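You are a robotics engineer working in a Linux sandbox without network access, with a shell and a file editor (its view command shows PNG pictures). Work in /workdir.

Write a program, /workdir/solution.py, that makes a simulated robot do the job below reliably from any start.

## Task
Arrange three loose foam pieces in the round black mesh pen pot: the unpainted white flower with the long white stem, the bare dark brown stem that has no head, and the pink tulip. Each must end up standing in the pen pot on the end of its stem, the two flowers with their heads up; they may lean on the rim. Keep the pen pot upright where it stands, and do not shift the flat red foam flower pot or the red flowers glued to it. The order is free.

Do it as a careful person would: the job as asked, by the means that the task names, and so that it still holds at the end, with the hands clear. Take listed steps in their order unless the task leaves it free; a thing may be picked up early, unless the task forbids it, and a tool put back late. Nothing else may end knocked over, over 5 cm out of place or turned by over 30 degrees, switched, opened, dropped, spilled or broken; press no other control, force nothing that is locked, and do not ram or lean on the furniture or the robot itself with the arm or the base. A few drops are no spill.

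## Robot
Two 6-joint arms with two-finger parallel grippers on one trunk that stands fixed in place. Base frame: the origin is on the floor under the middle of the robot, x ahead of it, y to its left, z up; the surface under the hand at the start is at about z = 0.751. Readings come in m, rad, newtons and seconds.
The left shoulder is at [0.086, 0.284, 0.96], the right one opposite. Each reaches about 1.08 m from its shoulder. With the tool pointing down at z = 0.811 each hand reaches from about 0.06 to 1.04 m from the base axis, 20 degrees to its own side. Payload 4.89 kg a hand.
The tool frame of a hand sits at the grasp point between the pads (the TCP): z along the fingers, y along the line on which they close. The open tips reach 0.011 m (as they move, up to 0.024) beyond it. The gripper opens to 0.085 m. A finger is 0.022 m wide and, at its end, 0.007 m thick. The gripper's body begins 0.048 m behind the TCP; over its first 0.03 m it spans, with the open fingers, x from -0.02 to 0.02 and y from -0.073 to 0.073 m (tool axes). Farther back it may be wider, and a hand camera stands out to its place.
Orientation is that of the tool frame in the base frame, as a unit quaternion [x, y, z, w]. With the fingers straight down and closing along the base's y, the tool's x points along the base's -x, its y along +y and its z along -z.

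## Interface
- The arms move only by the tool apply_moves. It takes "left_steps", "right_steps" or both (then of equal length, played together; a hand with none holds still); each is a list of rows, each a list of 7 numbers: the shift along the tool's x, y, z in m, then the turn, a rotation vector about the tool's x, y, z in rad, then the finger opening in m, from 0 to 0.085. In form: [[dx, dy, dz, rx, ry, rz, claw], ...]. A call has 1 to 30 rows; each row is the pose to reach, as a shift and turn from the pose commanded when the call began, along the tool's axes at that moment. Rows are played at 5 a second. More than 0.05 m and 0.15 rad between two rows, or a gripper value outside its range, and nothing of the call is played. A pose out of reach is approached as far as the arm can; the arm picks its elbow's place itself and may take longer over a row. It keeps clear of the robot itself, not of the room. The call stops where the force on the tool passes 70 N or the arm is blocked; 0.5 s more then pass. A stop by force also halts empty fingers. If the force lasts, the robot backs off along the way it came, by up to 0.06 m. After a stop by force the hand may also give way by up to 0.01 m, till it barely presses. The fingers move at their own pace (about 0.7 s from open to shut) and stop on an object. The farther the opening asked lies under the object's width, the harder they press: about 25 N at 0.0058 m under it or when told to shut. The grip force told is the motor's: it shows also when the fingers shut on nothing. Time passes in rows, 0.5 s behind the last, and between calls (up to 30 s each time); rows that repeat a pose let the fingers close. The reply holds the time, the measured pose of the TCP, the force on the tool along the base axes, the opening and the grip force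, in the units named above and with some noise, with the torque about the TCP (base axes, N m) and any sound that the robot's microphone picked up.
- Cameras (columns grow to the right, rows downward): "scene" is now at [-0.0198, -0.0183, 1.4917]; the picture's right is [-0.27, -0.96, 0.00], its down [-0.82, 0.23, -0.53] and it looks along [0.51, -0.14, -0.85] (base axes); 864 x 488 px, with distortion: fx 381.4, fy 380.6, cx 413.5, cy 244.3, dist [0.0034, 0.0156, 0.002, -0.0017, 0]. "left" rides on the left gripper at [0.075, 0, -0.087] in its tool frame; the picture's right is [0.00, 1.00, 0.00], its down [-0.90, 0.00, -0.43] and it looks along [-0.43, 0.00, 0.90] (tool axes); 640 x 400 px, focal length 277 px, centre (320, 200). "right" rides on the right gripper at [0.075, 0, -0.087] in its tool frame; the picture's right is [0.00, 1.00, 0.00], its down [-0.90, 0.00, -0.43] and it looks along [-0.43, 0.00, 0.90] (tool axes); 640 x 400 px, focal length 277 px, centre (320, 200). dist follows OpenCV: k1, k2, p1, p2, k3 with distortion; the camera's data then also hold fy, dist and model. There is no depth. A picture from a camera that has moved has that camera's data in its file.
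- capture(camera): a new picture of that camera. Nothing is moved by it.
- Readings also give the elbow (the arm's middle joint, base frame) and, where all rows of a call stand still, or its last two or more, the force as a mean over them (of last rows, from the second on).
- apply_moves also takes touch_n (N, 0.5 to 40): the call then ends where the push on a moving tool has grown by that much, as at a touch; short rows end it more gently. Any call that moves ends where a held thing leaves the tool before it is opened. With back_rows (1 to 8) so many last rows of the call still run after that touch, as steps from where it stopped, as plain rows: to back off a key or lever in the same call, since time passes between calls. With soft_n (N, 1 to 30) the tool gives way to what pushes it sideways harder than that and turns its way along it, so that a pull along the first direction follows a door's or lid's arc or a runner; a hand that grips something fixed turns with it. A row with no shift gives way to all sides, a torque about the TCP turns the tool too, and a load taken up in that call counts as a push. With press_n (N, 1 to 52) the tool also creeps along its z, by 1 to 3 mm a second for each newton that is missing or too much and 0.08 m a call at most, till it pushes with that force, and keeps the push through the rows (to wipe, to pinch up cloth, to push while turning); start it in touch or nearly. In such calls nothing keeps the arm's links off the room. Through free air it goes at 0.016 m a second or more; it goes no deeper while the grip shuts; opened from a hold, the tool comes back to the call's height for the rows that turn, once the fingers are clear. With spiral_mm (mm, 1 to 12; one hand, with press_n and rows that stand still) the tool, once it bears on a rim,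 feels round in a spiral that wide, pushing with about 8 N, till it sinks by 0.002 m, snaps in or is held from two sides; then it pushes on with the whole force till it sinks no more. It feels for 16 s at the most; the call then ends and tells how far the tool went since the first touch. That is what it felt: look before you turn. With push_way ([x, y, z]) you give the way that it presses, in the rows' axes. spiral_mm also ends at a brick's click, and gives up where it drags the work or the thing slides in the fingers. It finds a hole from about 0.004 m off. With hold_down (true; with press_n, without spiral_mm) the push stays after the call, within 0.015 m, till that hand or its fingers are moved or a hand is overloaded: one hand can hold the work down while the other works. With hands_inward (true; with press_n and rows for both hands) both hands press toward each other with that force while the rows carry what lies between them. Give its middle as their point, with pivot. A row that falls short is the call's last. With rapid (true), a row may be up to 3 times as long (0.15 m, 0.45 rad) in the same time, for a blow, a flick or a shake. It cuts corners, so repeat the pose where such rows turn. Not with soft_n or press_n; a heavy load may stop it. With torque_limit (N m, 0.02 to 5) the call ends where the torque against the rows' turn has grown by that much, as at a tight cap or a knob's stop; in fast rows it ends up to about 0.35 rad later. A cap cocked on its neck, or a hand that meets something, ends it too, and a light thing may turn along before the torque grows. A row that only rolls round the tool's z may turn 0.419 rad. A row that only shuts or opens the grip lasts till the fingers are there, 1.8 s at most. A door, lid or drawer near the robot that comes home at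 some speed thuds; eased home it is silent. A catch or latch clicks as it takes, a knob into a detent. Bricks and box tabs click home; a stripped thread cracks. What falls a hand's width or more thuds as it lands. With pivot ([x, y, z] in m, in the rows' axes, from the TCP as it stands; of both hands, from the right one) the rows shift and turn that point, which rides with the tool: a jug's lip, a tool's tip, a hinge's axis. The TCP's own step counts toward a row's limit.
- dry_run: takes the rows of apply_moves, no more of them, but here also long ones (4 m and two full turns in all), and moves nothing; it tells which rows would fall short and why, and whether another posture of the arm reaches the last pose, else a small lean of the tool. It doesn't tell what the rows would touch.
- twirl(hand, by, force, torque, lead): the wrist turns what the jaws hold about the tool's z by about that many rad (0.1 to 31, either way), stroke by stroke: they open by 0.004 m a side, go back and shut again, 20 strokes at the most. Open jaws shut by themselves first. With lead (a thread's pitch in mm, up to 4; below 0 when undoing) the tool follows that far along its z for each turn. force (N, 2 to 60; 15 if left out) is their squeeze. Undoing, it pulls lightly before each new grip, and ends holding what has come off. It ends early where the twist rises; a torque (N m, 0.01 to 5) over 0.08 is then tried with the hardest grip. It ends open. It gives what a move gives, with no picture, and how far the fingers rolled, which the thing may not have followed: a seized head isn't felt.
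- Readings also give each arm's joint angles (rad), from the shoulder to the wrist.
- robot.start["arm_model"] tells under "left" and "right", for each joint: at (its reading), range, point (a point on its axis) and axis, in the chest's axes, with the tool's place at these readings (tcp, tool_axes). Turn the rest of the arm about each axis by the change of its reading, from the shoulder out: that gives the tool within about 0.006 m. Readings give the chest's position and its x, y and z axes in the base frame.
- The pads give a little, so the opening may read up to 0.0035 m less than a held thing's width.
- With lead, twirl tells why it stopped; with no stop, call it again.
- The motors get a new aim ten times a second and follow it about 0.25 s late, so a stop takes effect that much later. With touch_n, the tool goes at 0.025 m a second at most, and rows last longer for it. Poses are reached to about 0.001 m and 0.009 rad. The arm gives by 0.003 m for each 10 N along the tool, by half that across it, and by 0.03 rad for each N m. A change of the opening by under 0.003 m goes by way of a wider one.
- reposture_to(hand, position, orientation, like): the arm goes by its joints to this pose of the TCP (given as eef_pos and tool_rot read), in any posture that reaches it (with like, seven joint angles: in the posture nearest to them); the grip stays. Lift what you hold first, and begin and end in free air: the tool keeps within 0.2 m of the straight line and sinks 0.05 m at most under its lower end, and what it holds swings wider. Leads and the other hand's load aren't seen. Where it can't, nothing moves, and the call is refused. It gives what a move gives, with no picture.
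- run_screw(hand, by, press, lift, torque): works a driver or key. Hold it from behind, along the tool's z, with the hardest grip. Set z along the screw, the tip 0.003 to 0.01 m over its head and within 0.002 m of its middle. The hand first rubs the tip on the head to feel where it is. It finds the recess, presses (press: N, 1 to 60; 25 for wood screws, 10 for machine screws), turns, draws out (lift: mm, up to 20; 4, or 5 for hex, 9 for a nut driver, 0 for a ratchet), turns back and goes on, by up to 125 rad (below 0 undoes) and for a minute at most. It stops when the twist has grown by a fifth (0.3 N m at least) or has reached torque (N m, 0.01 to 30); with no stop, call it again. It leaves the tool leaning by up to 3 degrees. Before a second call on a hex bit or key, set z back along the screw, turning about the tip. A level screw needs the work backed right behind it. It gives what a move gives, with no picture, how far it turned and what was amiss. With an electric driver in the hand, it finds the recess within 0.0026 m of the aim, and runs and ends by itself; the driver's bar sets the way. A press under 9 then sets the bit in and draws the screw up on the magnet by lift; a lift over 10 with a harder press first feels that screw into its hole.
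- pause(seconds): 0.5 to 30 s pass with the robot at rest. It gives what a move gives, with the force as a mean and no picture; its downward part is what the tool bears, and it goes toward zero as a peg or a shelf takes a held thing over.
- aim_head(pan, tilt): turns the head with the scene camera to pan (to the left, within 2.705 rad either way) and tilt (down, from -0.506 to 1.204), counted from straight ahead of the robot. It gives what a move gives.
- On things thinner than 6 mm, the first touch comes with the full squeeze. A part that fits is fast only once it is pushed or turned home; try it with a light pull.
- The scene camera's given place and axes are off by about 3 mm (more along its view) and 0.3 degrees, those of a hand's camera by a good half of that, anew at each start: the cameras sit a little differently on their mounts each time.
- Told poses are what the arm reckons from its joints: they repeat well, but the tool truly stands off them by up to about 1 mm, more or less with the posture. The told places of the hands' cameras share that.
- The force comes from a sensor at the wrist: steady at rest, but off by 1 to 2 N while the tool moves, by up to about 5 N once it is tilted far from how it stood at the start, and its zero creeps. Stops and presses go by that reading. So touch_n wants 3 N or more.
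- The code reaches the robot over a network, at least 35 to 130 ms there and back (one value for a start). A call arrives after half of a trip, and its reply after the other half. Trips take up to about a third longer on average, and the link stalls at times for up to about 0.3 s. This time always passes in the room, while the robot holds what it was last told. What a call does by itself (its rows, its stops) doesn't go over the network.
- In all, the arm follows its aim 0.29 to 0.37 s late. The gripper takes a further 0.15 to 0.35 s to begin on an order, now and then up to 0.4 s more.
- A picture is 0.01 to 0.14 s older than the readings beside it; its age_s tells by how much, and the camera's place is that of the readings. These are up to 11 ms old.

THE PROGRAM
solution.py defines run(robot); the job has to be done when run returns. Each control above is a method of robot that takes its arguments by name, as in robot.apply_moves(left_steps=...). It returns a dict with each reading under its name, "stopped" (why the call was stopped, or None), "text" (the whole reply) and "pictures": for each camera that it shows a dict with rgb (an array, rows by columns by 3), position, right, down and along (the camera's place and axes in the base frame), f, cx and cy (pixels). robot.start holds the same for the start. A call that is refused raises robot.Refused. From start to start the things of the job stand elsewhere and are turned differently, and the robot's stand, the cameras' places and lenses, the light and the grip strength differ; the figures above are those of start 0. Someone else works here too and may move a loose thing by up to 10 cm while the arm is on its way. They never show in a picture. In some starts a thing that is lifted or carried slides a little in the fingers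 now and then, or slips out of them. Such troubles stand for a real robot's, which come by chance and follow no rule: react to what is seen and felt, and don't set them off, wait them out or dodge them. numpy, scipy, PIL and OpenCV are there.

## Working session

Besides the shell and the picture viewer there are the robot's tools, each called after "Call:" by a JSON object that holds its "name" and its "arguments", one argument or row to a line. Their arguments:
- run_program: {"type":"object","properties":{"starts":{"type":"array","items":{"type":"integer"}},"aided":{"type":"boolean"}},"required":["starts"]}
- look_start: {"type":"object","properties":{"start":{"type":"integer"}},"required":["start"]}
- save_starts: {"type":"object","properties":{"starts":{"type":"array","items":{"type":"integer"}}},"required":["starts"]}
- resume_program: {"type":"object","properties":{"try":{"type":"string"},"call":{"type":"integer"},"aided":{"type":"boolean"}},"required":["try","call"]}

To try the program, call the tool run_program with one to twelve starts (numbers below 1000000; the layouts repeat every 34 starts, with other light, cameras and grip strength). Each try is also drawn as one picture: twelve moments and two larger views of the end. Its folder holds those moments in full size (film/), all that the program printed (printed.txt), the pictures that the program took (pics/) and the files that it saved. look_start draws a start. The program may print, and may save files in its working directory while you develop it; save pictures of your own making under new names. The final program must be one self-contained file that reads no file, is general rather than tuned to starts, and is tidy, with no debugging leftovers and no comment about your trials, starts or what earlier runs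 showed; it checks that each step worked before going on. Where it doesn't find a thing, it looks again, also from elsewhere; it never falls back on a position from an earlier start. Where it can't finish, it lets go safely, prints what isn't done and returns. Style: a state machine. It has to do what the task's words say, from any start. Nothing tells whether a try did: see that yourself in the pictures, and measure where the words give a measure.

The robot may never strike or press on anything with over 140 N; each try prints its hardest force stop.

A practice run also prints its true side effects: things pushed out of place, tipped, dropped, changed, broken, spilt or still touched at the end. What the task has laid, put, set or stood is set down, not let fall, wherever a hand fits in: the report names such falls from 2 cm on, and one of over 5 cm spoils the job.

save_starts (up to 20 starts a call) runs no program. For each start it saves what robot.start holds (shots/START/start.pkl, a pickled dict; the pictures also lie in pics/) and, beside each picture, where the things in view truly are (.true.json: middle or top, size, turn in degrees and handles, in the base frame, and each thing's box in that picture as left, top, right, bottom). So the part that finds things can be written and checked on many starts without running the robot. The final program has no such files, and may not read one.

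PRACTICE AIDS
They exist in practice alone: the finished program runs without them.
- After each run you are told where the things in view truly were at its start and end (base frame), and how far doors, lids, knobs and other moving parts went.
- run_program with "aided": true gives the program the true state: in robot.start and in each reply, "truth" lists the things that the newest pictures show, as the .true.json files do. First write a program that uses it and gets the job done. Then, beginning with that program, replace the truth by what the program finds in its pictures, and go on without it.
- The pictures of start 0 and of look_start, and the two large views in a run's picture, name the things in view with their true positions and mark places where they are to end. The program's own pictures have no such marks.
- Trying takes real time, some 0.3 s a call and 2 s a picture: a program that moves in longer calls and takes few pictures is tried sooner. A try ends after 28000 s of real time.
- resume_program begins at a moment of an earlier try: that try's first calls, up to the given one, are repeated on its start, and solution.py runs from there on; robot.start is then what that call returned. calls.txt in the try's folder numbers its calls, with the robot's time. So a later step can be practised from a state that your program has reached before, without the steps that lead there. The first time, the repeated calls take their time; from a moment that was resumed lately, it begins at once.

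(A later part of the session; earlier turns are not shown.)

```bash
cd /workdir/dev; cat p1_base.py; cat ov.py
```

```text
"""Stand a pink tulip, a white flower and a bare brown stem in a mesh pen pot.

Each piece is found by fitting its outline to the pictures and is gripped gently by
its stem. Over the pot the free hand's camera measures how it sits in the fingers.
It is then lowered beside the pieces already there, leant on the rim and let go.
The state machine is the class Job at the end of the file.

Lengths are in m, angles in rad, and a pose is a 4 x 4 matrix (or a stack of them).
"""
from collections import namedtuple
from contextlib import contextmanager, suppress
from dataclasses import dataclass, field
from enum import Enum, auto
from itertools import product

import cv2
import numpy as np
from numpy.linalg import inv, norm
from scipy.spatial.transform import Rotation

X, Y, Z = np.eye(3)

TABLE = 0.750
CLUTTER_TOP = TABLE + 0.105
POT_FLOOR = TABLE + 0.004
POT_RIM = TABLE + 0.098
POT_INSIDE = 0.037
POT_OUTSIDE = 0.040

WIDE_OPEN = 0.085
FINGER_HALF_WIDTH = 0.011

RANDOM = np.random.default_rng(0)


# ---------------------------------------------------------------------- geometry

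def unit(v):
    return v / np.maximum(norm(v, axis=-1, keepdims=True), 1e-12)


def dot(a, b):
    return np.sum(a * b, axis=-1)


def heading(angle):
    """Level unit vector at this angle from the x axis."""
    return np.stack([np.cos(angle), np.sin(angle), np.zeros_like(angle)], -1)


def rotation(vector):
    vector = np.asarray(vector, float)
    return Rotation.from_rotvec(vector.reshape(-1, 3)).as_matrix().reshape(*vector.shape, 3)


def turn_of(poses):
    """Rotation vector of each pose."""
    turns = Rotation.from_matrix(poses[..., :3, :3].reshape(-1, 3, 3)).as_rotvec()
    return turns.reshape(*poses.shape[:-2], 3)


def pose_of(axes, place=(0, 0, 0)):
    place = np.asarray(place, float)
    poses = np.zeros(np.broadcast_shapes(axes.shape[:-2], place.shape[:-1]) + (4, 4))
    poses[..., :3, :3], poses[..., :3, 3], poses[..., 3, 3] = axes, place, 1
    return poses


def shift(by):
    return pose_of(np.eye(3), by)


def carry(poses, points):
    """Points (n, 3) given in the frame of each pose, as (..., n, 3) in the outer frame."""
    return points @ np.swapaxes(poses[..., :3, :3], -1, -2) + poses[..., None, :3, 3]


def between(start, end, step=0.04, turn=0.11):
    """Evenly spaced poses from just after start up to end."""
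    change = inv(start) @ end
    slide, twist = change[:3, 3], turn_of(change)
    count = int(max(norm(slide) / step, norm(twist) / turn)) + 1
    share = np.arange(1, count + 1)[:, None] / count
    return start @ pose_of(rotation(share * twist), share * slide)


def through(poses, step=0.04, turn=0.11):
    """A finely spaced path that starts after the first pose and visits the others."""
    return np.concatenate([between(a, b, step, turn) for a, b in zip(poses, poses[1:])])


class Balls(namedtuple("Balls", "centres radii")):
    """A solid as a union of balls: centres (..., n, 3) and radii (n)."""

    def part(self, which):
        return Balls(self.centres[..., which, :], self.radii[which])

    def at(self, poses):
        return Balls(carry(poses, self.centres), self.radii)

    def grown(self, by):
        return Balls(self.centres, self.radii + by)

    @staticmethod
    def union(solids):
        return Balls(np.concatenate([s.centres for s in solids], -2),
                     np.concatenate([s.radii for s in solids]))

    def lowest(self):
        return np.min(self.centres[..., 2] - self.radii, -1)

    def gap(self, other):
        a, b = self.centres.astype(np.float32), other.centres.astype(np.float32)
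        squares = a @ np.swapaxes(-2 * b, -1, -2)
        squares += dot(a, a)[..., :, None]
        squares += dot(b, b)[..., None, :]
        apart = np.sqrt(np.abs(squares)) - other.radii.astype(np.float32)
        return np.min(apart.min(-1) - self.radii, -1)

    def gap_to_pot(self, pot):
        beside = norm(self.centres[..., :2] - pot[:2], axis=-1) - POT_OUTSIDE
        above = self.centres[..., 2] - POT_RIM
        outside = np.hypot(np.maximum(beside, 0), np.maximum(above, 0))
        return np.min(outside + np.minimum(np.maximum(beside, above), 0) - self.radii, -1)


def climb(score, spread, rounds=14, crowd=160):
    """Maximise score(steps) near the zero step by the cross-entropy method."""
    spread = np.asarray(spread, float)
    middle, scatter = np.zeros(len(spread)), np.eye(len(spread))
    for number in range(rounds):
        tried = RANDOM.multivariate_normal(middle, scatter, crowd * (3 if number < 2 else 1))
        best = tried[np.argsort(-score(tried * spread))[:crowd // 8]]
        scatter = 0.25 * scatter + 0.75 * (best - middle).T @ (best - middle) / len(best)
        middle = best.mean(0)
    return middle * spread


# ------------------------------------------------------------------------ shapes

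PALE, PAINT, PINK, ROSY, MESH, WOOD = range(6)    # the colour cues of a View
FOOT, TOP, STALK, WEAKEST = range(4)              # the parts of an outline; see match_piece
FLIPS = pose_of(rotation(np.pi * np.array([0 * Z, Z, X, Y])))    # the last two: face down
ON_EDGE = pose_of(rotation(np.pi / 2 * np.array([X, -X])))


class Shape:
    """A flat foam cut-out: x runs from foot to top, z out of the front face.

    It is given in mm: the stem as rows of (x, y, width), the head as a polygon, and the
    places for a grip as values of x.
    """

    def __init__(self, name, stem, thickness, front, grips, head=(), head_cue=PALE):
        self.name, self.front, self.head_cue = name, front, head_cue
        self.stem = np.array(stem) / 1000
        self.head = np.array([(x, y, 0) for x, y in head]).reshape(-1, 3) / 1000
        self.thickness = thickness / 1000
        self.grips = np.array(grips) / 1000
        first, last = self.stem[[0, -1], 0]
        self.stations = np.linspace(first, last, round((last - first) / 0.01) + 1)
        self.spine = self.middle(self.stations)
        self.symmetries = FLIPS[:1] if len(head) else FLIPS[[0, 3]]
        self.ends = [(first, -self.tangent(first), FOOT)]
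        if not len(head):
            self.ends.append((last, self.tangent(last), TOP))
        self.balls = self._fill()
        self.outline = self._trace()

    def middle(self, x):
        return np.stack([x, np.interp(x, *self.stem[:, :2].T), np.zeros_like(x)], -1)

    def width(self, x):
        return np.interp(x, *self.stem[:, ::2].T)

    def tangent(self, x):
        ends = np.clip([x - 0.012, x + 0.012], *self.stem[[0, -1], 0])
        return unit(self.middle(ends[1]) - self.middle(ends[0]))

    def stance(self):
        """The pose with the foot at the origin, the lower stem upright and its bend toward x."""
        up = unit(self.spine[11] - self.spine[0])
        across = unit(np.cross(up, self.spine[-1] - self.spine[0]))
        return inv(pose_of(np.c_[np.cross(across, up), across, up], self.spine[0]))

    def _fill(self):
        stalk = Balls(self.spine, self.width(self.stations) / 2)
        if not len(self.head):
            return stalk
        centre = (self.head.min(0) + self.head.max(0)) / 2
        ring = np.vstack([centre + 0.7 * (self.head[::2] - centre), centre])
        return Balls.union([stalk, Balls(ring, np.full(len(ring), 0.013))])

    def _trace(self):
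        """Outline samples: points, outward normals, room behind the edge, weights, parts.

        Each side of the stalk is four stretches, which are numbered from STALK on.
        """
        samples, stations = [], self.stations[1:-1]
        for (index, x), side in product(enumerate(stations), (0, 1)):
            out = (-1) ** side * np.cross(Z, self.tangent(x))
            stretch = STALK + 4 * side + 4 * index // len(stations)
            samples.append((self.middle(x) + out * self.width(x) / 2, out, self.width(x), 1, stretch))
        for a, b in zip(self.head, self.head[1:]):
            count = int(norm(b - a) / 0.014) + 1
            for share in (np.arange(count) + 0.5) / count:
                samples.append((a + share * (b - a), np.cross(Z, unit(b - a)), 0.012, 0.7, TOP))
        return [np.array(column) for column in zip(*samples)]

    def probes(self, eye, focal):
        """Point pairs that straddle the edges which show from this eye (shape's frame).

        Returns inner points, outer points, the cue that should be stronger at the inner
        one, weights and parts. A face that is only a pixel or two wide counts less.
        """
        face_cue = self.front if eye[2] > 0 else PALE
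        eye = np.r_[eye[:2], np.copysign(max(abs(eye[2]), 0.6 * self.thickness), eye[2])]
        groups = [*self._side_probes(eye, focal, face_cue), *self._end_probes(eye, focal, face_cue)]
        edges, reaches, cues, bands, weights, parts = map(np.concatenate, zip(*groups))
        weights = weights * np.clip(bands * focal / norm(eye - edges, axis=1) / 3 - 0.4, 0, 1)
        columns = edges - reaches, edges + reaches, cues, weights, parts
        return [column[weights > 0] for column in columns]

    def _side_probes(self, eye, focal, face_cue):
        points, normals, room, weights, parts = self.outline
        face_cues, flank_cues = (np.where(parts == TOP, self.head_cue, cue) for cue in (face_cue, PALE))
        plain = face_cues == flank_cues
        points = points + np.copysign(self.thickness / 2, eye[2]) * Z
        rays = eye - points
        across = unit(np.cross(np.cross(Z, normals), rays))
        across *= np.where(dot(across, normals) < 0, -1, 1)[:, None]
        face = room * dot(across, normals)
        depth = self.thickness * np.abs(across[:, 2])
        flank = depth * (dot(rays, normals) > 0)
        edges = [(plain * flank, 1, face + plain * depth, face_cues),
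                 (flank, 1, ~plain * flank, flank_cues),
                 (0 * flank, -1, ~plain * flank, flank_cues)]
        for (offset, way, band, cues), share in product(edges, (0, 0.2, 0.42)):
            reach = way * np.maximum(share * band, 0.9 * norm(rays, axis=1) / focal)
            yield points + offset[:, None] * across, reach[:, None] * across, cues, band, weights, parts

    def _end_probes(self, eye, focal, face_cue):
        for x, way, part in self.ends:
            ray, width = eye - self.middle(x), self.width(x)
            aside = unit(ray - dot(ray, way) * way)
            faces = [(Z * self.thickness / 2, width, face_cue),
                     (np.cross(Z, way) * width / 2, self.thickness, PALE)]
            for (out, breadth, cue), reach in product(faces, (1.2 * norm(ray) / focal, 0.004, 0.01)):
                facing = dot(aside, unit(out))
                far_edge = cue == PALE and dot(ray, way) > 0
                edge = self.middle(x) + np.sign(-facing if far_edge else facing) * out
                yield [edge], [reach * way], [cue], [breadth * abs(facing)], [4], [part]


TULIP = Shape(
    "pink tulip", thickness=12, front=PAINT, head_cue=PINK, grips=(-18, 10),
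    stem=[(-174, 27.8, 14.5), (-130, 28.7, 15), (-85, 29, 15.5), (-55, 26.9, 16),
          (-25, 22.4, 16.5), (5, 17, 17), (35, 11, 17), (65, 5.6, 17), (83, 2.9, 17)],
    head=[(86, 12.5), (93.5, 20.6), (107, 25.1), (122, 26.3), (140, 24.5), (155, 21.5),
          (172.4, 19.1), (164.3, 10.1), (172.4, -0.4), (162, -9.4), (168, -19.6),
          (157, -28.3), (160.4, -38.8), (140, -37), (122, -34), (104, -28.6), (92, -20.5),
          (84.5, -10)])
WHITE_FLOWER = Shape(
    "white flower", thickness=10, front=PALE, grips=(30, 55, -5),
    stem=[(-166, -9.1, 13.5), (-130, -13.6, 13.5), (-100, -16, 13.5), (-70, -17.5, 13.5),
          (-40, -18.1, 13.5), (-10, -17.2, 13.5), (20, -14.8, 13.5), (50, -11.5, 13.5),
          (92, -6.4, 13.5)],
    head=[(92, 0.5), (96.5, 12.5), (104, 20), (119, 27), (134, 31.4), (148, 37), (125, 17),
          (163, 16.7), (132, 3.8), (149, 3), (168, -1.3), (131, -9.4), (146, -12),
          (165.5, -19.6), (131.6, -23), (153, -37.3), (135.5, -33), (119, -32.8),
          (104, -27.4), (93.5, -14.5)])
BROWN_STEM = Shape(
    "brown stem", thickness=10, front=PAINT, grips=(60, 80),
    stem=[(x, 14 * (1 - (x / 110) ** 2), 14.5) for x in np.linspace(-110, 110, 13)])


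from dbg import *
ims=[]
for a in sys.argv[2:]:
    if 'start' in a: L=Log(a);continue
    i=int(a);items={}
    for e in L.ev:
        if i in e[1]: items[e[2]]=e[5]
    ims.append(L.overlay(i,[(SH.get(k),v) for k,v in items.items()]))
mont(ims,'z.png',int(sys.argv[1]),480,400)
```

```bash
cd /workdir/dev; cat p2_vision.py
```

```text
# ------------------------------------------------------------------------ vision

Sighting = namedtuple("Sighting", "rating pose")
UNSEEN = Sighting(0.0, None)
GLIMPSED, RECOGNISED, CONFIRMED = 0.33, 0.42, 0.52    # ratings of a sighting
STALK_SEEN, HEAD_SEEN, HELD_SEEN, POT_SEEN = 0.29, 0.18, 0.52, 0.12    # least contrasts


def blocked(sights, body):
    """Which lines from the origin meet the body on their way; balls round the origin do not count."""
    grazing = dot(body.centres, body.centres) - body.radii ** 2
    grazing = np.sqrt(np.where(grazing > 0, grazing, np.inf))
    along = unit(sights) @ np.swapaxes(body.centres, -1, -2)
    in_front = along < norm(sights, axis=-1, keepdims=True) - 0.03
    return (in_front & (along > grazing[..., None, :])).any(-1)


class View:
    """A picture as maps of colour cues, with the robot's own body blanked out.

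    The cues are made of logarithms and are only compared between neighbouring points,
    so exposure, shade and colour cast cancel.
    """

    def __init__(self, picture, mount_error=(0, 0, 0), body=None):
        self.axes = np.array([picture["right"], picture["down"], picture["along"]], float)
        self.eye = np.array(picture["position"], float) + np.asarray(mount_error) @ self.axes
        self.focal = np.array([picture["f"], picture.get("fy", picture["f"])])
        self.centre = np.array([picture["cx"], picture["cy"]]) - 0.5
        self.lens = np.array(picture.get("dist", np.zeros(5)), float)
        smooth = cv2.GaussianBlur(np.asarray(picture["rgb"], np.float32), (0, 0), 0.6)
        self.colours = np.log(smooth + 6)
        red, green, blue = cv2.split(self.colours)
        light, warm, cool = (red + green + blue) / 3, red - green, blue - green
        yellow = warm / 2 - cool
        rosy = np.clip(5 * warm - 1.7, 0, 1) * np.clip((light - 3.5) / 0.6, 0, 1)
        self.cues = np.stack([
            (0.3 * green + 0.7 * blue) / 0.55,
            (np.minimum(warm + cool, 0.12) - 0.12 * light - 0.15 * np.maximum(warm, 0.45)) / 0.2,
            rosy * np.clip(cool - 0.2 * warm + 0.14, 0, 0.35) / 0.09,
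            rosy * np.clip(warm + cool, 0, 0.6) / 0.25,
            (-yellow - 0.25 * light) / 0.35,
            np.clip((yellow - 0.15) / 0.2, 0, 1) * (warm < 0.55)])
        self.cues[:, [0, -1]] = np.nan
        if body is not None:
            self._blank(body)

    def _blank(self, body, cell=4):
        rows, columns = self.cues.shape[1:]
        pixels = np.mgrid[cell / 2:columns:cell, cell / 2:rows:cell].T
        ideal = cv2.undistortPoints(((pixels - self.centre) / self.focal).reshape(-1, 1, 2),
                                    np.eye(3), self.lens)[:, 0]
        sights = np.c_[ideal, np.ones(len(ideal))] @ self.axes
        hidden = blocked(sights, body.at(shift(-self.eye))).reshape(pixels.shape[:2]).astype(np.uint8)
        self.cues[:, cv2.resize(hidden, (columns, rows)) > 0] = np.nan

    def pixels(self, points):
        local = ((points - self.eye) @ self.axes.T).astype(np.float32)
        depth = np.maximum(local[..., 2], 1e-4)
        x, y = np.clip(local[..., 0] / depth, -2, 2), np.clip(local[..., 1] / depth, -2, 2)
        if self.lens.any():
            k1, k2, p1, p2, k3 = self.lens.tolist()
            r2 = np.minimum(x * x + y * y, 3)
            radial = 1 + r2 * (k1 + r2 * (k2 + r2 * k3))
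            x, y = (x * radial + 2 * p1 * x * y + p2 * (r2 + 2 * x * x),
                    y * radial + p1 * (r2 + 2 * y * y) + 2 * p2 * x * y)
        (fx, fy), (cx, cy) = self.focal.tolist(), self.centre.tolist()
        return fx * x + cx, fy * y + cy

    def cue_at(self, points, cue):
        """The cue (one, or one a column) where points (a, b, 3) show; NaN out of sight."""
        rows, columns = self.cues.shape[1:]
        u, v = self.pixels(points)
        v = np.clip(v, 0, rows - 1) + np.asarray(cue, np.float32) * np.float32(rows)
        return cv2.remap(self.cues.reshape(-1, columns), u, v, cv2.INTER_LINEAR, borderValue=np.nan)

    def contrast(self, poses, inner, outer, cues, any_edge=False):
        """For each pose and pair, from -1 to 1: is the cue stronger at the inner point?

        With any_edge, a step from an even colour to any other colour counts nearly as much.
        """
        if not len(inner):
            return np.zeros((len(poses), 0))
        found = np.tanh(self.cue_at(carry(poses, inner), cues) - self.cue_at(carry(poses, outer), cues))
        if not any_edge:
            return found
        deeper = inner + 0.002 * unit(inner - outer)
        pixels = [self.pixels(carry(poses, points)) for points in (inner, outer, deeper)]
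        here, there, within = (cv2.remap(self.colours, u, v, cv2.INTER_LINEAR) for u, v in pixels)
        step = norm(here - there, axis=-1) - 1.5 * norm(here - within, axis=-1)
        return np.maximum(found, 0.9 * np.tanh(step / 0.25))


def mean_shown(values, weights):
    """Weighted mean of the values that are not NaN, or NaN if too few are left."""
    shown = ~np.isnan(values)
    if weights[shown].sum() <= 0.2 * weights.sum():
        return np.nan
    return np.average(values[shown], weights=weights[shown])


def find_mount_error(picture, tool):
    """How far a hand camera sits from its told place, from the edges of the open pads."""
    (near, far), (back, tip) = (0.0443, 0.0494), (-0.0265, 0.0078)
    edges = [(y, z, way, 0) for y, way in ((near, -1), (far, 1))
             for z in np.linspace(back + 0.002, tip - 0.002, 6)]
    edges += [(y, z, 0, way) for z, way in ((back, -1.5), (tip, 2))
              for y in np.linspace(near + 0.001, far - 0.001, 4)]
    points, reach = np.array([[(FINGER_HALF_WIDTH, side * y, z), (0, side * size * dy, size * dz)]
                              for (y, z, dy, dz), side, size
                              in product(edges, (1, -1), (0.0003, 0.001))]).swapaxes(0, 1)
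    view = View(picture)

    def score(errors):
        found = view.contrast(shift(-errors @ view.axes) @ tool, points - reach, points + reach, PALE)
        return np.abs(np.nan_to_num(found)).mean(1)

    errors = np.array([climb(score, (0.0015, 0.0015, 0.0025)) for _ in range(3)])
    return errors[np.argmax(score(errors))]


def sight_piece(view, shape, centre, radius, flip):
    """Likely level poses of a shape within radius of centre and at its height, best first."""
    cell, half = 0.004, np.array([52, 14])
    ticks = np.arange(-radius - 0.2, radius + 0.2, cell)
    within = np.hypot(*np.meshgrid(ticks, ticks)) < radius

    def stencil(draw, points, *style):
        cells = np.round(carry(flip, points)[:, :2] / cell).astype(np.int32) + half
        return draw(np.zeros(2 * half[::-1] + 1, np.float32), [cells], *style)

    line = stencil(cv2.polylines, shape.spine, False, 1)
    beyond = sum(stencil(cv2.polylines, shape.middle(x) + np.outer((0.008, 0.03), way), False, 1)
                 for x, way, _ in shape.ends)
    stalk = (line - 2 * beyond) / line.sum()
    if len(shape.head):
        head = stencil(cv2.fillPoly, shape.head, 1)
        ring = cv2.dilate(head, np.ones((5, 5))) - head
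        blob = head / head.sum() - ring / ring.sum()

    found = []
    for yaw in np.radians(np.arange(0, 180, 2.5)):
        axes = rotation(yaw * Z)
        grid = centre + ticks[None, :, None] * axes[:, 0] + ticks[:, None, None] * axes[:, 1]
        strip, wood, bloom = (view.cue_at(grid, cue) for cue in
                              (shape.front if flip[2, 2] > 0.5 else PALE, WOOD, shape.head_cue))
        ridge = np.tanh(strip - np.maximum(np.roll(strip, 4, 0), np.roll(strip, -4, 0)))
        ridge *= 0.4 + 0.6 * np.minimum(np.roll(wood, 6, 0), np.roll(wood, -6, 0))
        ridge = np.maximum(np.nan_to_num(ridge), 0)
        bloom[np.isnan(bloom)] = np.nansum(bloom) / max(np.isfinite(bloom).sum(), 1)
        for way, turned in ((1, FLIPS[0]), (-1, FLIPS[1])):
            response = cv2.filter2D(ridge, -1, stalk[::way, ::way])
            if len(shape.head):
                headed = np.tanh(0.5 * cv2.filter2D(bloom, -1, blob[::way, ::way]))
                response = (response + 0.3) * np.maximum(headed, 0) ** 2
            _, peak, _, (column, row) = cv2.minMaxLoc(response * within)
            found.append((peak, pose_of(axes, grid[row, column]) @ turned @ flip))

    found.sort(key=lambda entry: -entry[0])
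    best = []
    for peak, pose in found:
        if peak > max(0.03, 0.6 * found[0][0]) and all(parted(shape, pose, b) > 0.03 for b in best):
            best.append(pose)
    return best[:5]


def parted(shape, pose, other):
    """The farthest that any point of the shape lies apart in two poses."""
    return norm(carry(pose, shape.balls.centres) - carry(other, shape.balls.centres), axis=-1).max(-1)


def upright(pose):
    return abs(pose[2, 0]) > 0.6


def on_edge(pose):
    return abs(pose[2, 1]) > 0.85


def probes_in(view, shape, pose):
    """The shape's probes for this view.

    Once it is upright, pink need not be told from red, and what is down in the pot shows badly.
    """
    eye = carry(inv(pose), view.eye[None])[0]
    inner, outer, cues, weights, parts = shape.probes(eye, view.focal[0])
    if upright(pose):
        cues = np.where(cues == PINK, ROSY, cues)
        weights = weights * np.where(carry(pose, inner)[:, 2] < POT_RIM, 0.3 * (parts >= STALK), 1)
    return inner, outer, cues, weights, parts


def match_piece(view, shape, pose, any_edge=False):
    """The mean contrast at the foot, the top, the stalk and its weakest half; NaN out of sight."""
    inner, outer, cues, weights, parts = probes_in(view, shape, pose)
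    found = view.contrast(pose[None], inner, outer, cues, any_edge)[0]
    foot, top, *stretches = (mean_shown(found, weights * (parts == n)) for n in range(STALK + 8))
    stretches = sorted(value for value in stretches if not np.isnan(value))
    weakest = np.mean(stretches[:len(stretches) // 2]) if len(stretches) > 2 else np.nan
    return np.maximum([foot, top, mean_shown(found, weights * (parts >= STALK)), weakest], 0)


def on_wood(view, shape, pose):
    beside = carry(pose, shape.spine) + np.outer((-0.025, 0.025), np.cross(Z, pose[:3, 0]))[:, None]
    return (view.cue_at(beside, WOOD) > 0.5).mean() > 0.3


def seems_glued(view, shape, pose):
    """Whether a stem lies off the bare table and runs up to something red, as the bouquet's do."""
    beyond = carry(pose, np.array([shape.middle(x) + np.outer(np.linspace(-0.02, 0.1, 13), way)
                                   for x, way, _ in shape.ends]))
    return not on_wood(view, shape, pose) and (view.cue_at(beyond, ROSY) > 1).sum() > 2


def rate_lying(views, shape, pose):
    """From 0 to 1, how surely all views show the whole stalk, and one the head or both ends."""
    by_colour, by_edge = (np.array([match_piece(view, shape, pose, any_edge) for view in views])
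                          for any_edge in (False, True))
    found = (by_colour + by_edge) / 2
    stalk = np.nan_to_num(found[:, WEAKEST], nan=0.1).prod() ** (1 / len(views))
    if shape.front == PALE or pose[2, 2] < 0.5:
        stalk **= 2    # bare foam stands out far more than paint
    if len(shape.head):
        return np.sqrt(stalk * np.fmax.reduce(by_colour[:, TOP], initial=0))
    if any(seems_glued(view, shape, pose) for view in views):
        return 0.0
    return np.sqrt(stalk * np.fmax.reduce(found[:, [FOOT, TOP]], initial=0).min())


def rate_held(views, shape, pose, end):
    """From 0 to 1, how well the views show the stalk on average, and the best of them this end."""
    found = np.array([match_piece(view, shape, pose, any_edge=True) for view in views])
    stalk = np.nan_to_num(mean_shown(found[:, STALK], np.ones(len(views))))
    return np.sqrt(stalk * np.fmax.reduce(found[:, end], initial=0))


def rate_standing(views, shape, pose, end):
    """From 0 to 1, how well every view shows the stalk, and the best of them this end."""
    found = np.array([match_piece(view, shape, pose) for view in views])
    stalk = 1 / np.mean(1 / np.fmax(found[:, STALK], 0.01))
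    return np.sqrt(stalk * np.fmax.reduce(found[:, end], initial=0))


def rate_edges(views, shape, pose):
    """How well an upright shape's outline follows edges in the views, whatever their colours."""
    found = np.array([match_piece(view, shape, pose, True) for view in views])
    return np.nan_to_num(mean_shown(found, np.broadcast_to((1, 1, 4, 0), found.shape)))


def agreement(view, shape, near):
    """A function that gives the summed contrast for poses, over the probes that show at this one."""
    inner, outer, cues, weights, _ = probes_in(view, shape, near)
    shown = np.isfinite(view.contrast(near[None], inner, outer, cues)[0])
    pairs, shares = (inner[shown], outer[shown], cues[shown]), weights[shown] / weights.sum()

    def judge(poses):
        found = view.contrast(poses, *pairs, any_edge=upright(near))
        return np.maximum(np.nan_to_num(found, nan=0.3), -0.2) @ shares
    return judge


def fit_piece(views, shape, guess, slide, turn, pivot=(0, 0, 0), tries=2, penalty=lambda poses: 0):
    """The pose near guess whose edges suit the views best, less a penalty for unlikely poses.

    slide and turn are the expected errors along and about the shape's own axes.
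    """
    spread = np.r_[np.broadcast_to(slide, 3), np.broadcast_to(turn, 3)] + 1e-6
    pivot = shift(pivot)

    def moved(pose, steps):
        return pose @ pivot @ pose_of(rotation(steps[..., 3:]), steps[..., :3]) @ inv(pivot)

    def scorer(around):
        judges = [agreement(view, shape, moved(guess, around)) for view in views]

        def score(steps):
            steps = around + steps
            poses = moved(guess, steps)
            strain = 0.004 * dot(steps / spread, steps / spread)
            return sum(judge(poses) for judge in judges) - strain - penalty(poses)
        return score

    results = []
    for _ in range(tries):
        rough = climb(scorer(np.zeros(6)), spread, rounds=9)
        score = scorer(rough)
        fine = climb(score, np.minimum(spread / 2, (0.003, 0.002, 0.002, 0.08, 0.015, 0.015)),
                     rounds=9, crowd=96)
        results.append((score(fine[None])[0], rough + fine))
    return moved(guess, max(results, key=lambda entry: entry[0])[1])


def ways_to_lie(shape, any_face, close):
    """How a shape may rest: its turn, its height, their play, and whether that is on other things."""
    for flip in FLIPS[[0, 2] if any_face else [0]]:
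        yield flip, TABLE + shape.thickness / 2, ((0.005, 0.004, 0), (0, 0, 0.03)), False
        yield flip, TABLE + 0.05, ((0.006, 0.006, 0.012), (0.3, 0.09, 0.04)), True
        for height, worth_trying in ((0.025, any_face or close), (0.08, any_face and close)):
            if worth_trying:
                yield flip, TABLE + height, ((0.008, 0.008, 0.012), (0.3, 0.15, 0.05)), True
    if any_face and not len(shape.head):
        for flip in ON_EDGE:
            height = TABLE - shape.balls.at(flip).lowest()
            yield flip, height, ((0.005, 0, 0.004), (0, 0.03, 0.02)), False


def find_lying(views, shape, centre, radius, any_face, rivals, doubted=()):
    """Search round centre for a shape that lies on the table or askew on other things.

    Rivals are solids that it must not be mistaken for; doubted poses have misled before.
    """
    best, eye = UNSEEN, views[-1].eye
    rivals = [rival.at(shift(-eye)).grown(0.005) for rival in rivals]
    for flip, height, play, propped in ways_to_lie(shape, any_face, close=len(views) > 1):
        for guess in sight_piece(views[-1], shape, np.r_[centre[:2], height], radius, flip):
            pose = fit_piece(views, shape, guess, *play, tries=len(views))
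            spine = carry(pose, shape.spine)
            if any(blocked(2 * (spine - eye), rival).mean() > 0.6 for rival in rivals):
                continue
            if propped:
                likelihood = 0.92 if spine[:, 2].max() > TABLE + 0.015 and not on_edge(pose) else 0.7
            else:
                likelihood = 1 if len(views) > 1 or on_wood(views[0], shape, pose) else 0.8
            doubts = sum(norm((pose - other)[:2, 3]) < 0.05 for other in doubted)
            rating = likelihood * 0.85 ** doubts * rate_lying(views, shape, pose)
            if rating > best.rating:
                best = Sighting(rating, pose)
    return best


def fit_held(views, shape, guess, station):
    """The pose of a gripped shape, which can slide and swivel between the pads."""
    pivot, axis, best = shape.middle(station), np.cross(Z, shape.tangent(station)), UNSEEN
    for swivel, slack in [(0, 1), (0, 2)] + [(angle, 2) for angle in np.linspace(-1.35, 1.35, 10)]:
        pose = guess @ pose_of(rotation(swivel * axis), pivot) @ shift(-pivot)
        slide = 0.005 * slack, 0.0008, 0.002 * slack
        turn = 0.05, 0.06 * slack, 0.015 + 0.05 * abs(swivel)
        pose = fit_piece(views, shape, pose, slide, turn, pivot, tries=1 if swivel else 3)
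        rating = rate_edges(views, shape, pose) * (1 - 0.02 * slack - 0.1 * abs(swivel))
        if rating >= best.rating:
            best = Sighting(rating, pose)
    return best.pose


def lower_end(shape, pose):
    """The end that the shape would stand on: its middle and which part it is."""
    foot, top = carry(pose, shape.spine[[0, -1]])
    return (top, TOP) if top[2] < foot[2] and not len(shape.head) else (foot, FOOT)


def rolled(shape, pose):
    """The pose of a leaning shape once it has rolled so that its bend hangs down."""
    foot, lower = lower_end(shape, pose)
    stance = shape.stance() @ shape.symmetries[lower]
    x, y, z = (pose @ inv(stance))[:3, 2]
    return pose_of(rotation(np.arctan2(y, x) * Z) @ rotation(np.arccos(min(z, 1)) * Y), foot) @ stance


def find_standing(views, shape, guess, pot):
    """Search for a shape that has settled in the pot, ever farther from where it was left."""
    foot, lower = lower_end(shape, guess)
    upper, pivot = (TOP, shape.spine[8]) if lower == FOOT else (FOOT, shape.spine[-9])
    tip = carry(inv(guess), foot[None])

    def penalty(poses):
        feet = carry(poses, tip)[:, 0] - pot
        outside = np.maximum(norm(feet[:, :2], axis=1) - POT_INSIDE + 0.005, 0)
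        return 0.12 * np.tanh(np.hypot(outside, feet[:, 2] - 0.009) / 0.02)

    best, closest = UNSEEN, -1
    for attempt in range(30):
        wild, start = min(attempt / 12, 1), rolled(shape, guess) if attempt % 2 else guess
        swing = shift(pot) @ pose_of(rotation(RANDOM.normal(0, 0.05 * attempt) * Z)) @ shift(-pot)
        along = unit(start[:3, 3] - foot)
        slump = wild * RANDOM.uniform() * (0.65 - np.arccos(along[2]))
        sink = rotation(slump * unit(np.cross(Z, along)))
        twist = rotation(RANDOM.normal(0, (0.03 if attempt % 2 else 0.06) * attempt) * along)
        pose = swing @ shift(foot) @ pose_of(sink @ twist) @ shift(-foot) @ start
        for slide, turn in (((0.005, 0.006, 0.006), 0.08), ((0.008, 0.002, 0.002), 0.02)):
            pose = fit_piece(views, shape, pose, slide, (0.3, turn, turn), pivot, 1, penalty)
        rating = rate_standing(views, shape, pose, upper)
        closeness = rating + 2 * rate_edges(views, shape, pose) - penalty(pose[None])[0]
        if closeness > closest:
            best, closest = Sighting(rating, pose), closeness
        if attempt >= 5 and best.rating > max(0.7 - 0.015 * attempt, 0.5):
            break
    return best


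def pot_contrast(view, places):
    """Contrast at the edge of the pot's dark floor and on both sides of its rim."""
    ring = heading(np.linspace(0, 2 * np.pi, 28, endpoint=False))
    rim = (POT_OUTSIDE - 0.0012, POT_RIM - TABLE - 0.002)
    pairs = [((POT_OUTSIDE - reach, 0.003), (POT_OUTSIDE + 0.001 + reach, 0.003))
             for reach in (0.001, 0.004, 0.009)]
    pairs += [(rim, (rim[0] + reach, rim[1])) for reach in (-0.005, 0.003, 0.007)]
    inner, outer = (np.concatenate([radius * ring + height * Z for radius, height in side])
                    for side in zip(*pairs))
    return view.contrast(shift(places), inner, outer, MESH)


def match_pot(view, place):
    """The mean contrast of the pot's edges; a place that is much hidden counts less."""
    found = pot_contrast(view, place[None])[0]
    return np.nansum(found) / max(np.isfinite(found).sum(), 0.7 * len(found))


def fit_pot(views, guess, slide):
    def score(steps):
        places = guess + steps @ [X, Y]
        return sum(np.nan_to_num(pot_contrast(view, places)).mean(1) for view in views)
    return guess + climb(score, (slide, slide), rounds=8, crowd=64) @ [X, Y]


def sight_pot(view, centre, radius):
    """Likely places of the pot within radius of centre, best first."""
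    ticks = np.arange(-radius, radius, 0.006)
    grid = np.stack(np.meshgrid(centre[0] + ticks, centre[1] + ticks, TABLE), -1)[:, :, 0]
    scores = np.concatenate([np.nan_to_num(pot_contrast(view, row)).mean(1) for row in grid])
    places, best = grid.reshape(-1, 3), []
    while len(best) < 3 and scores.max() > POT_SEEN:
        best.append(fit_pot([view], places[np.argmax(scores)], 0.004))
        scores[norm(places - best[-1], axis=1) < 0.06] = 0
    return sorted(best, key=lambda place: -match_pot(view, place))


def find_pot_near(views, guess):
    """The pot's place at or near the guess, or None unless all the views show it."""
    places = [fit_pot(views, place, 0.004) for place in [guess, *sight_pot(views[-1], guess, 0.13)]]
    scores = np.array([min(match_pot(view, place) for view in views) for place in places])
    scores[0] *= 1.3
    return places[scores.argmax()] if scores.max() > POT_SEEN else None


def pot_points(place):
    ring = place + POT_OUTSIDE * heading(np.arange(4) * np.pi / 2)
    return np.r_[ring, ring + (POT_RIM - TABLE) * Z]
```

```bash
cd /workdir/dev; cat p3_arms.py; cat tracing.txt
```

```text
# -------------------------------------------------------------------------- arms

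HAND_CAMERA = pose_of(rotation(-0.444 * Y) @ rotation(np.pi / 2 * Z), (0.075, 0, -0.087))
JOINT_LIMITS = np.array([(-1.9, 1.7), (-0.75, 1.5), (0.35, 2.72), (-1.0, 4.6), (0.35, 2.79),
                         (-2.96, 2.96)])
RESTS = np.array([(swing, -0.4, 1.65, 1.25, np.pi / 2, 0)    # raised, so that the head sees the table
                  for swing in (-0.12, -0.45, -0.8)])
SQUEEZE = 17             # N; foam does not bear the gripper's full force
GRIP_STIFFNESS = 5500    # N for each m that the opening asked lies under the width, at most
MOST_UNDER = 0.0048      # a little farther under the width, the full force sets in
MAST = Balls(np.linspace((-0.08, 0, 0.8), (-0.06, 0, 1.5), 8), np.full(8, 0.1))


class Setback(Exception):
    """A step did not work; the message says how."""


class NoRoom(Setback):
    """No motion was found that keeps clear of everything."""


def fingertip(opening):
    """How far the fingers reach beyond the TCP."""
    return np.sqrt(0.057 ** 2 - (opening / 2 - 0.005) ** 2) - 0.033


def hand_balls(opening):
    """The gripper and its camera in the tool frame."""
    half, tip = opening / 2, fingertip(opening)
    finger = [(x, half + 0.0035, tip - back, 0.006)
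              for x, back in product((-0.006, 0.006), (0.005, 0.017, 0.029))]
    finger += [(0, half + 0.013, tip - 0.045, 0.015), (0, half / 2 + 0.03, -0.042, 0.02),
               (0, 0.047, -0.07, 0.023)]
    balls = np.array([(x, side * y, z, radius) for x, y, z, radius in finger for side in (1, -1)]
                     + [(0, 0, -0.09, 0.04), (0, 0, -0.13, 0.045), (0, 0, -0.175, 0.045),
                        (0.08, 0, -0.098, 0.032), (0.055, 0, -0.13, 0.025)])
    return Balls(balls[:, :3], balls[:, 3])


class Arm:
    """One arm: its kinematics, its latest readings and its motions."""

    SHOULDER, FOREARM, WRIST = slice(0, 10), slice(10, 18), slice(18, 21)
    RADII = np.array([0.08] * 3 + [0.088] + [0.062] * 5 + [0.088]
                     + [0.07] + [0.05] * 6 + [0.056] + [0.05, 0.064, 0.064])

    def __init__(self, robot, side):
        self.robot, self.side = robot, side
        self.mirror = np.array([1, 1 if side == "right" else -1, 1])
        model = robot.start["arm_model"][side]
        points, hinge = np.array(model["point"]), np.array(model["axis"][1])
        in_plane = points - np.outer(points @ hinge, hinge)
        self.base = (points[0] + robot.start["chest position"]) * self.mirror
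        self.upper, self.fore = norm(in_plane[3] - in_plane[0]), norm(in_plane[4] - in_plane[3])
        self.offset = abs((points[5] - points[0]) @ hinge)
        self.knuckle, self.hand = np.abs(model["axis"][5:] @ (model["tcp"] - points[5]))
        self.rests = self.chain(RESTS)[0]
        self.claw = WIDE_OPEN
        self.load = self.partner = None
        self.note(robot.start)

    def note(self, reply):
        self.tool = pose_of(Rotation.from_quat(reply[f"{self.side}_tool_rot"]).as_matrix(),
                            reply[f"{self.side}_eef_pos"])
        self.opening = reply[f"{self.side}_opening"]
        self.squeeze = reply[f"{self.side}_finger_force"]

    def joints(self, tools):
        """Joint angles, elbow up, for each tool pose; a pose out of reach breaks a limit."""
        x, z, place = (tools[..., :3, column] * self.mirror for column in (0, 2, 3))
        wrist = place - self.hand * z - self.base
        swing = np.arctan2(wrist[..., 1], wrist[..., 0]) - np.arcsin(
            np.minimum(self.offset / norm(wrist[..., :2], axis=-1), 1))
        ahead, inward = heading(swing), heading(swing + np.pi / 2)
        link = unit(np.cross(z, inward))
        end = wrist - self.knuckle * link
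        out, up = dot(end, ahead), end[..., 2]
        elbow = np.arccos(np.clip((out ** 2 + up ** 2 - self.upper ** 2 - self.fore ** 2)
                                  / (2 * self.upper * self.fore), -1, 1))
        lift = np.arctan2(out, up) - np.arctan2(self.fore * np.sin(elbow),
                                                self.upper + self.fore * np.cos(elbow))
        pitch = (lift + elbow + np.arctan2(link[..., 2], dot(link, ahead)) + 1.3) % (2 * np.pi) - 1.3
        yaw = np.arccos(np.clip(dot(z, inward), -1, 1))
        roll = np.arctan2(-dot(x, np.cross(z, link)), -dot(x, link))
        return np.stack([swing, lift, elbow, pitch, yaw, roll], -1)

    def chain(self, joints):
        """The tool pose and the arm's links for each set of joint angles."""
        swing, lift, elbow, pitch, yaw, roll = np.moveaxis(joints[..., None], -2, 0)
        ahead, inward = heading(swing[..., 0]), heading(swing[..., 0] + np.pi / 2)
        upper, fore, link = (ahead * np.sin(angle) + Z * np.cos(angle)
                             for angle in (lift, lift + elbow, lift + elbow - pitch + np.pi / 2))
        z = np.cross(inward, link) * np.sin(yaw) + inward * np.cos(yaw)
        x = -link * np.cos(roll) - np.cross(z, link) * np.sin(roll)
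        base, aside = self.base + 0 * ahead, self.offset * inward
        bend = base + self.upper * upper
        end = bend + self.fore * fore
        wrist = end + aside + self.knuckle * link
        centres = np.stack([*np.linspace(base - 0.12 * Z, base, 3),
                            *np.linspace(base + aside, bend + aside, 7), *np.linspace(bend, end, 8),
                            end + aside / 2, end + aside, wrist], -2)
        x, z, place = (v * self.mirror for v in (x, z, wrist + self.hand * z))
        return (pose_of(np.stack([x, np.cross(z, x), z], -1), place),
                Balls(centres * self.mirror, self.RADII))

    def body(self, tool=None):
        tool = self.tool if tool is None else tool
        return Balls.union([self.chain(self.joints(tool))[1], hand_balls(self.opening).at(tool)])

    def reach_of_load(self):
        """The load, and the half disc before the fingers through which it could swivel unnoticed."""
        grid = np.array(list(product(np.arange(-0.2, 0.21, 0.04), [0], np.arange(0, 0.21, 0.04))))
        grid = grid[norm(grid, axis=1) < norm(self.load.centres, axis=1).max()]
        return Balls.union([self.load, Balls(grid, np.full(len(grid), 0.02))]).at(self.tool)

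    def _play(self, rows, **guard):
        reply = self.robot.apply_moves(**{f"{self.side}_steps": np.asarray(rows).tolist()}, **guard)
        self.note(reply)
        self.partner.note(reply)
        return reply["stopped"]

    def follow(self, path, tolerance=0.008, **guard):
        """Move through a finely spaced path, and check that its end was reached."""
        while len(path):
            steps = inv(self.tool) @ path[:29]
            turns = turn_of(steps)
            count = max(np.cumprod(norm(turns, axis=1) < 2.3).sum(), 1)
            rows = np.c_[steps[:, :3, 3], turns, [self.claw] * len(steps)][:count]
            stopped = self._play([*rows, rows[-1]], **guard)
            if self.lost_load() or self.partner.lost_load():
                raise Setback("it slipped out of the fingers")
            miss = inv(self.tool) @ path[count - 1]
            if norm(miss[:3, 3]) > tolerance or norm(turn_of(miss)) > 0.06:
                raise Setback(f"the {self.side} arm stopped short ({stopped or 'held up'})")
            path = path[count:]

    def set_fingers(self, opening):
        self.claw = float(opening)
        self._play([[0, 0, 0, 0, 0, 0, self.claw]] * 3)

    def pinch(self, width):
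        """Close lightly on something of about this width, then bring the squeeze up."""
        self.set_fingers(width - 0.002)
        for attempt in range(6):
            claw = max(self.claw - (SQUEEZE - self.squeeze) / GRIP_STIFFNESS, self.opening - MOST_UNDER)
            firm = abs(claw - self.claw) < 0.0005 or (attempt > 2 and self.squeeze > SQUEEZE / 2)
            if firm or abs(self.opening - width) > 0.004:
                break
            self.set_fingers(claw)
        if not self.holds() or abs(self.opening - width) > 0.004:
            raise Setback("the fingers did not close on its stem")

    def open_toward(self, goal, opening):
        """Open the fingers little by little on the short way to the goal."""
        step, self.claw, self.load = inv(self.tool) @ goal, float(opening), None
        rows = np.linspace([0] * 6 + [self.opening], [*step[:3, 3], *turn_of(step), opening], 7)
        self._play([rows[1], rows[1], *rows[1:], rows[-1]])

    def holds(self):
        return self.squeeze > 2 and self.opening > 0.006

    def lost_load(self):
        return self.load is not None and not self.holds()




# ---- development tracing (not part of the final program)
import pickle, time, functools
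np.set_printoptions(precision=3, suppress=True, linewidth=220)
import builtins
_TF = open("trace.txt", "w", buffering=1)
def tprint(*a): builtins.print(*a, file=_TF)
def print(*a): builtins.print(*a); tprint("!!", *a)
LOG = []; TRUE = {}; NPIC = [0]; CLOCK = [0]
NAMES = {"pink tulip": "foam tulip", "white flower": "unpainted foam flower", "brown stem": "foam stem"}
def _err(shape, pose):
    t = TRUE.get(NAMES[shape.name])
    if pose is None: return "None"
    s = f"at {pose[:3,3]} ax {pose[:3,0].round(2)} n {pose[:3,2].round(2)}"
    return s + (f" ERR {((pose[:3,3]-t['centre'])*1000).round(1)}" if t and 'centre' in t else "")
class Spy:
    def __init__(s, r): s.r = r; s.start = r.start; s.Refused = r.Refused; s.n = 0
    def __getattr__(s, k):
        def f(**kw):
            o = getattr(s.r, k)(**kw); s.n += 1; NPIC[0] = s.n
            for t in o.get("truth", []) or []: TRUE[t["name"]] = t
            if k == "apply_moves":
                h = "left" if "left_steps" in kw else "right"; CLOCK[0] = o["clock"]
                tprint(f"      #{s.n} {h[0]} {len(kw[h+'_steps'])} {o[h+'_eef_pos']} o {o[h+'_opening']} {o[h+'_finger_force']} F {o[h+'_contact_force']} q {o[h+'_joint angles']}", o["stopped"] or "", [l for l in o["text"].splitlines() if "sound" in l.lower() or "short" in l.lower()] or "")
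            return o
        return f
_vi = View.__init__
def _view(self, picture, mount_error=(0, 0, 0), body=None):
    _vi(self, picture, mount_error, body)
    self.id = NPIC[0]
    if body is not None:
        p = dict(picture); p["rgb"] = cv2.imencode(".png", np.asarray(p["rgb"], np.uint8))[1]
        LOG.append(("view", self.id, p, np.array(mount_error), tuple(body), {k: TRUE.get(k) for k in [*NAMES.values(), "pen pot"]}))
View.__init__ = _view
def _wrap(name):
    f = globals()[name]
    def g(views, *a, **k):
        t = time.process_time(); r = f(views, *a, **k); t = time.process_time() - t; ids = [v.id for v in views]
        if name == "find_pot_near":
            tr = TRUE.get("pen pot"); tr = tr and tr.get("centre", tr.get("top"))
            tprint("   ", name, ids, r, "" if r is None else np.array([match_pot(v, r) for v in views]), f"ERR {((r[:2]-tr[:2])*1000).round(1)}" if tr and r is not None else "")
            LOG.append((name, ids, None, a, k, r))
        else:
            pose = r.pose if isinstance(r, Sighting) else r
            tprint("   ", name, ids, a[0].name, f"{r.rating:.2f}" if isinstance(r, Sighting) else f"foot moved {((lower_end(a[0], r)[0]-lower_end(a[0], a[1])[0])*1000).round(1)} gain {rate_edges(views[:1], a[0], a[1]):.2f}>{rate_edges(views[:1], a[0], r):.2f}", _err(a[0], pose),
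                  "" if pose is None else np.array([match_piece(v, a[0], pose, name=="fit_held") for v in views]).round(2).tolist(),
                  f"foot {((lower_end(a[0], pose)[0]-a[2])*1000).round()}" if name == "find_standing" and pose is not None else "", f"{t:.1f}s")
            LOG.append((name, ids, a[0].name, [[tuple(y) if isinstance(y, Balls) else y for y in x] if isinstance(x, list) else x for x in a[1:]], k, pose))
        return r
    globals()[name] = g
for _n in ("find_lying", "fit_held", "find_standing", "find_pot_near"): _wrap(_n)
def _state(name):
    f = getattr(Job, name)
    def g(self, *a):
        tprint(f"== {name} t={CLOCK[0]} cpu={time.process_time():.0f}")
        try: return f(self, *a)
        finally:
            if name == "check_unmoved":
                tprint("    ", _err(self.piece.shape, self.piece.pose), np.round(match_piece(self.views[-1], self.piece.shape, self.piece.pose), 2))
                LOG.append((name, [NPIC[0]], self.piece.shape.name, [], {}, self.piece.pose))
            if name in ("approach", "aim") and self.stand and self.pick:
                k = self.pick; tprint(f"    plan {k.arm.side} tilt {np.arccos(abs(k.grip[2,2])):.2f} A{int((k.symmetry@k.grip)[0,0]>0)} st {k.station} score {self.stand.score*1000:.1f} way {np.degrees(self.stand.way):.0f} lean at {self.stand.leaning[:3,3]}")
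            if name == "prepare": tprint(self.mount_errors)
    setattr(Job, name, g)
for _n in [s.name.lower() for s in State][:-1] + ["check_unmoved"]: _state(_n)
_follow = Arm.follow; DROPPED = set(); JOB = []; DR = np.random.default_rng()
def _dropping(self, path, *a, **k):
    import sys
    job, caller = JOB[0], [sys._getframe(n).f_code.co_name for n in (1, 2)]
    if self.load is not None and job.piece not in DROPPED and ("carry" in caller or (caller[0] == "grip" and DR.uniform() < .25)):
        DROPPED.add(job.piece); n = int(len(path) * DR.uniform(.6 if caller[0] == "grip" else .1, 1.1)) + 1
        _follow(self, path[:n]); tprint("INJECTED DROP", job.piece.shape.name, n, len(path), (self.tool @ inv(job.pick.grip))[:3, [3, 0]].T.ravel())
        self.set_fingers(self.opening + .004); self.set_fingers(.03); raise Setback("injected drop")
    return _follow(self, path, *a, **k)
_aim = Job.aim; LAID = set()
def _forced(self):
    state = _aim(self)
    if self.piece not in LAID:
        LAID.add(self.piece); self.stand = None; raise Setback("forced lay-down")
    w = self.world; st = stands_in(w.pot, self.piece.shape, w.crowd(self.piece), 0, np.pi, 8000, 1)
    ax = (st.deep @ inv(self.piece.shape.stance()))[:, :3, :3]; tw = np.arccos(dot(ax[:, :, 1], heading(st.way + np.pi / 2))); sl = np.arccos(ax[:, 2, 2])
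    st = w.best_stand(self.piece, self.pick, Stand(*(c[(tw > .8) & (sl > .15)] for c in st)))
    tprint("FORCED ODD STAND", st is not None); self.stand = st or self.stand
    return state
def run(robot):
    JOB.append(Job(Spy(robot)))
    if robot.start.get("truth"): Arm.follow = _dropping
    try: JOB[0].run()
    #Job(Spy(robot)).run()
    finally: pickle.dump(LOG, open("log.pkl", "wb"))
```

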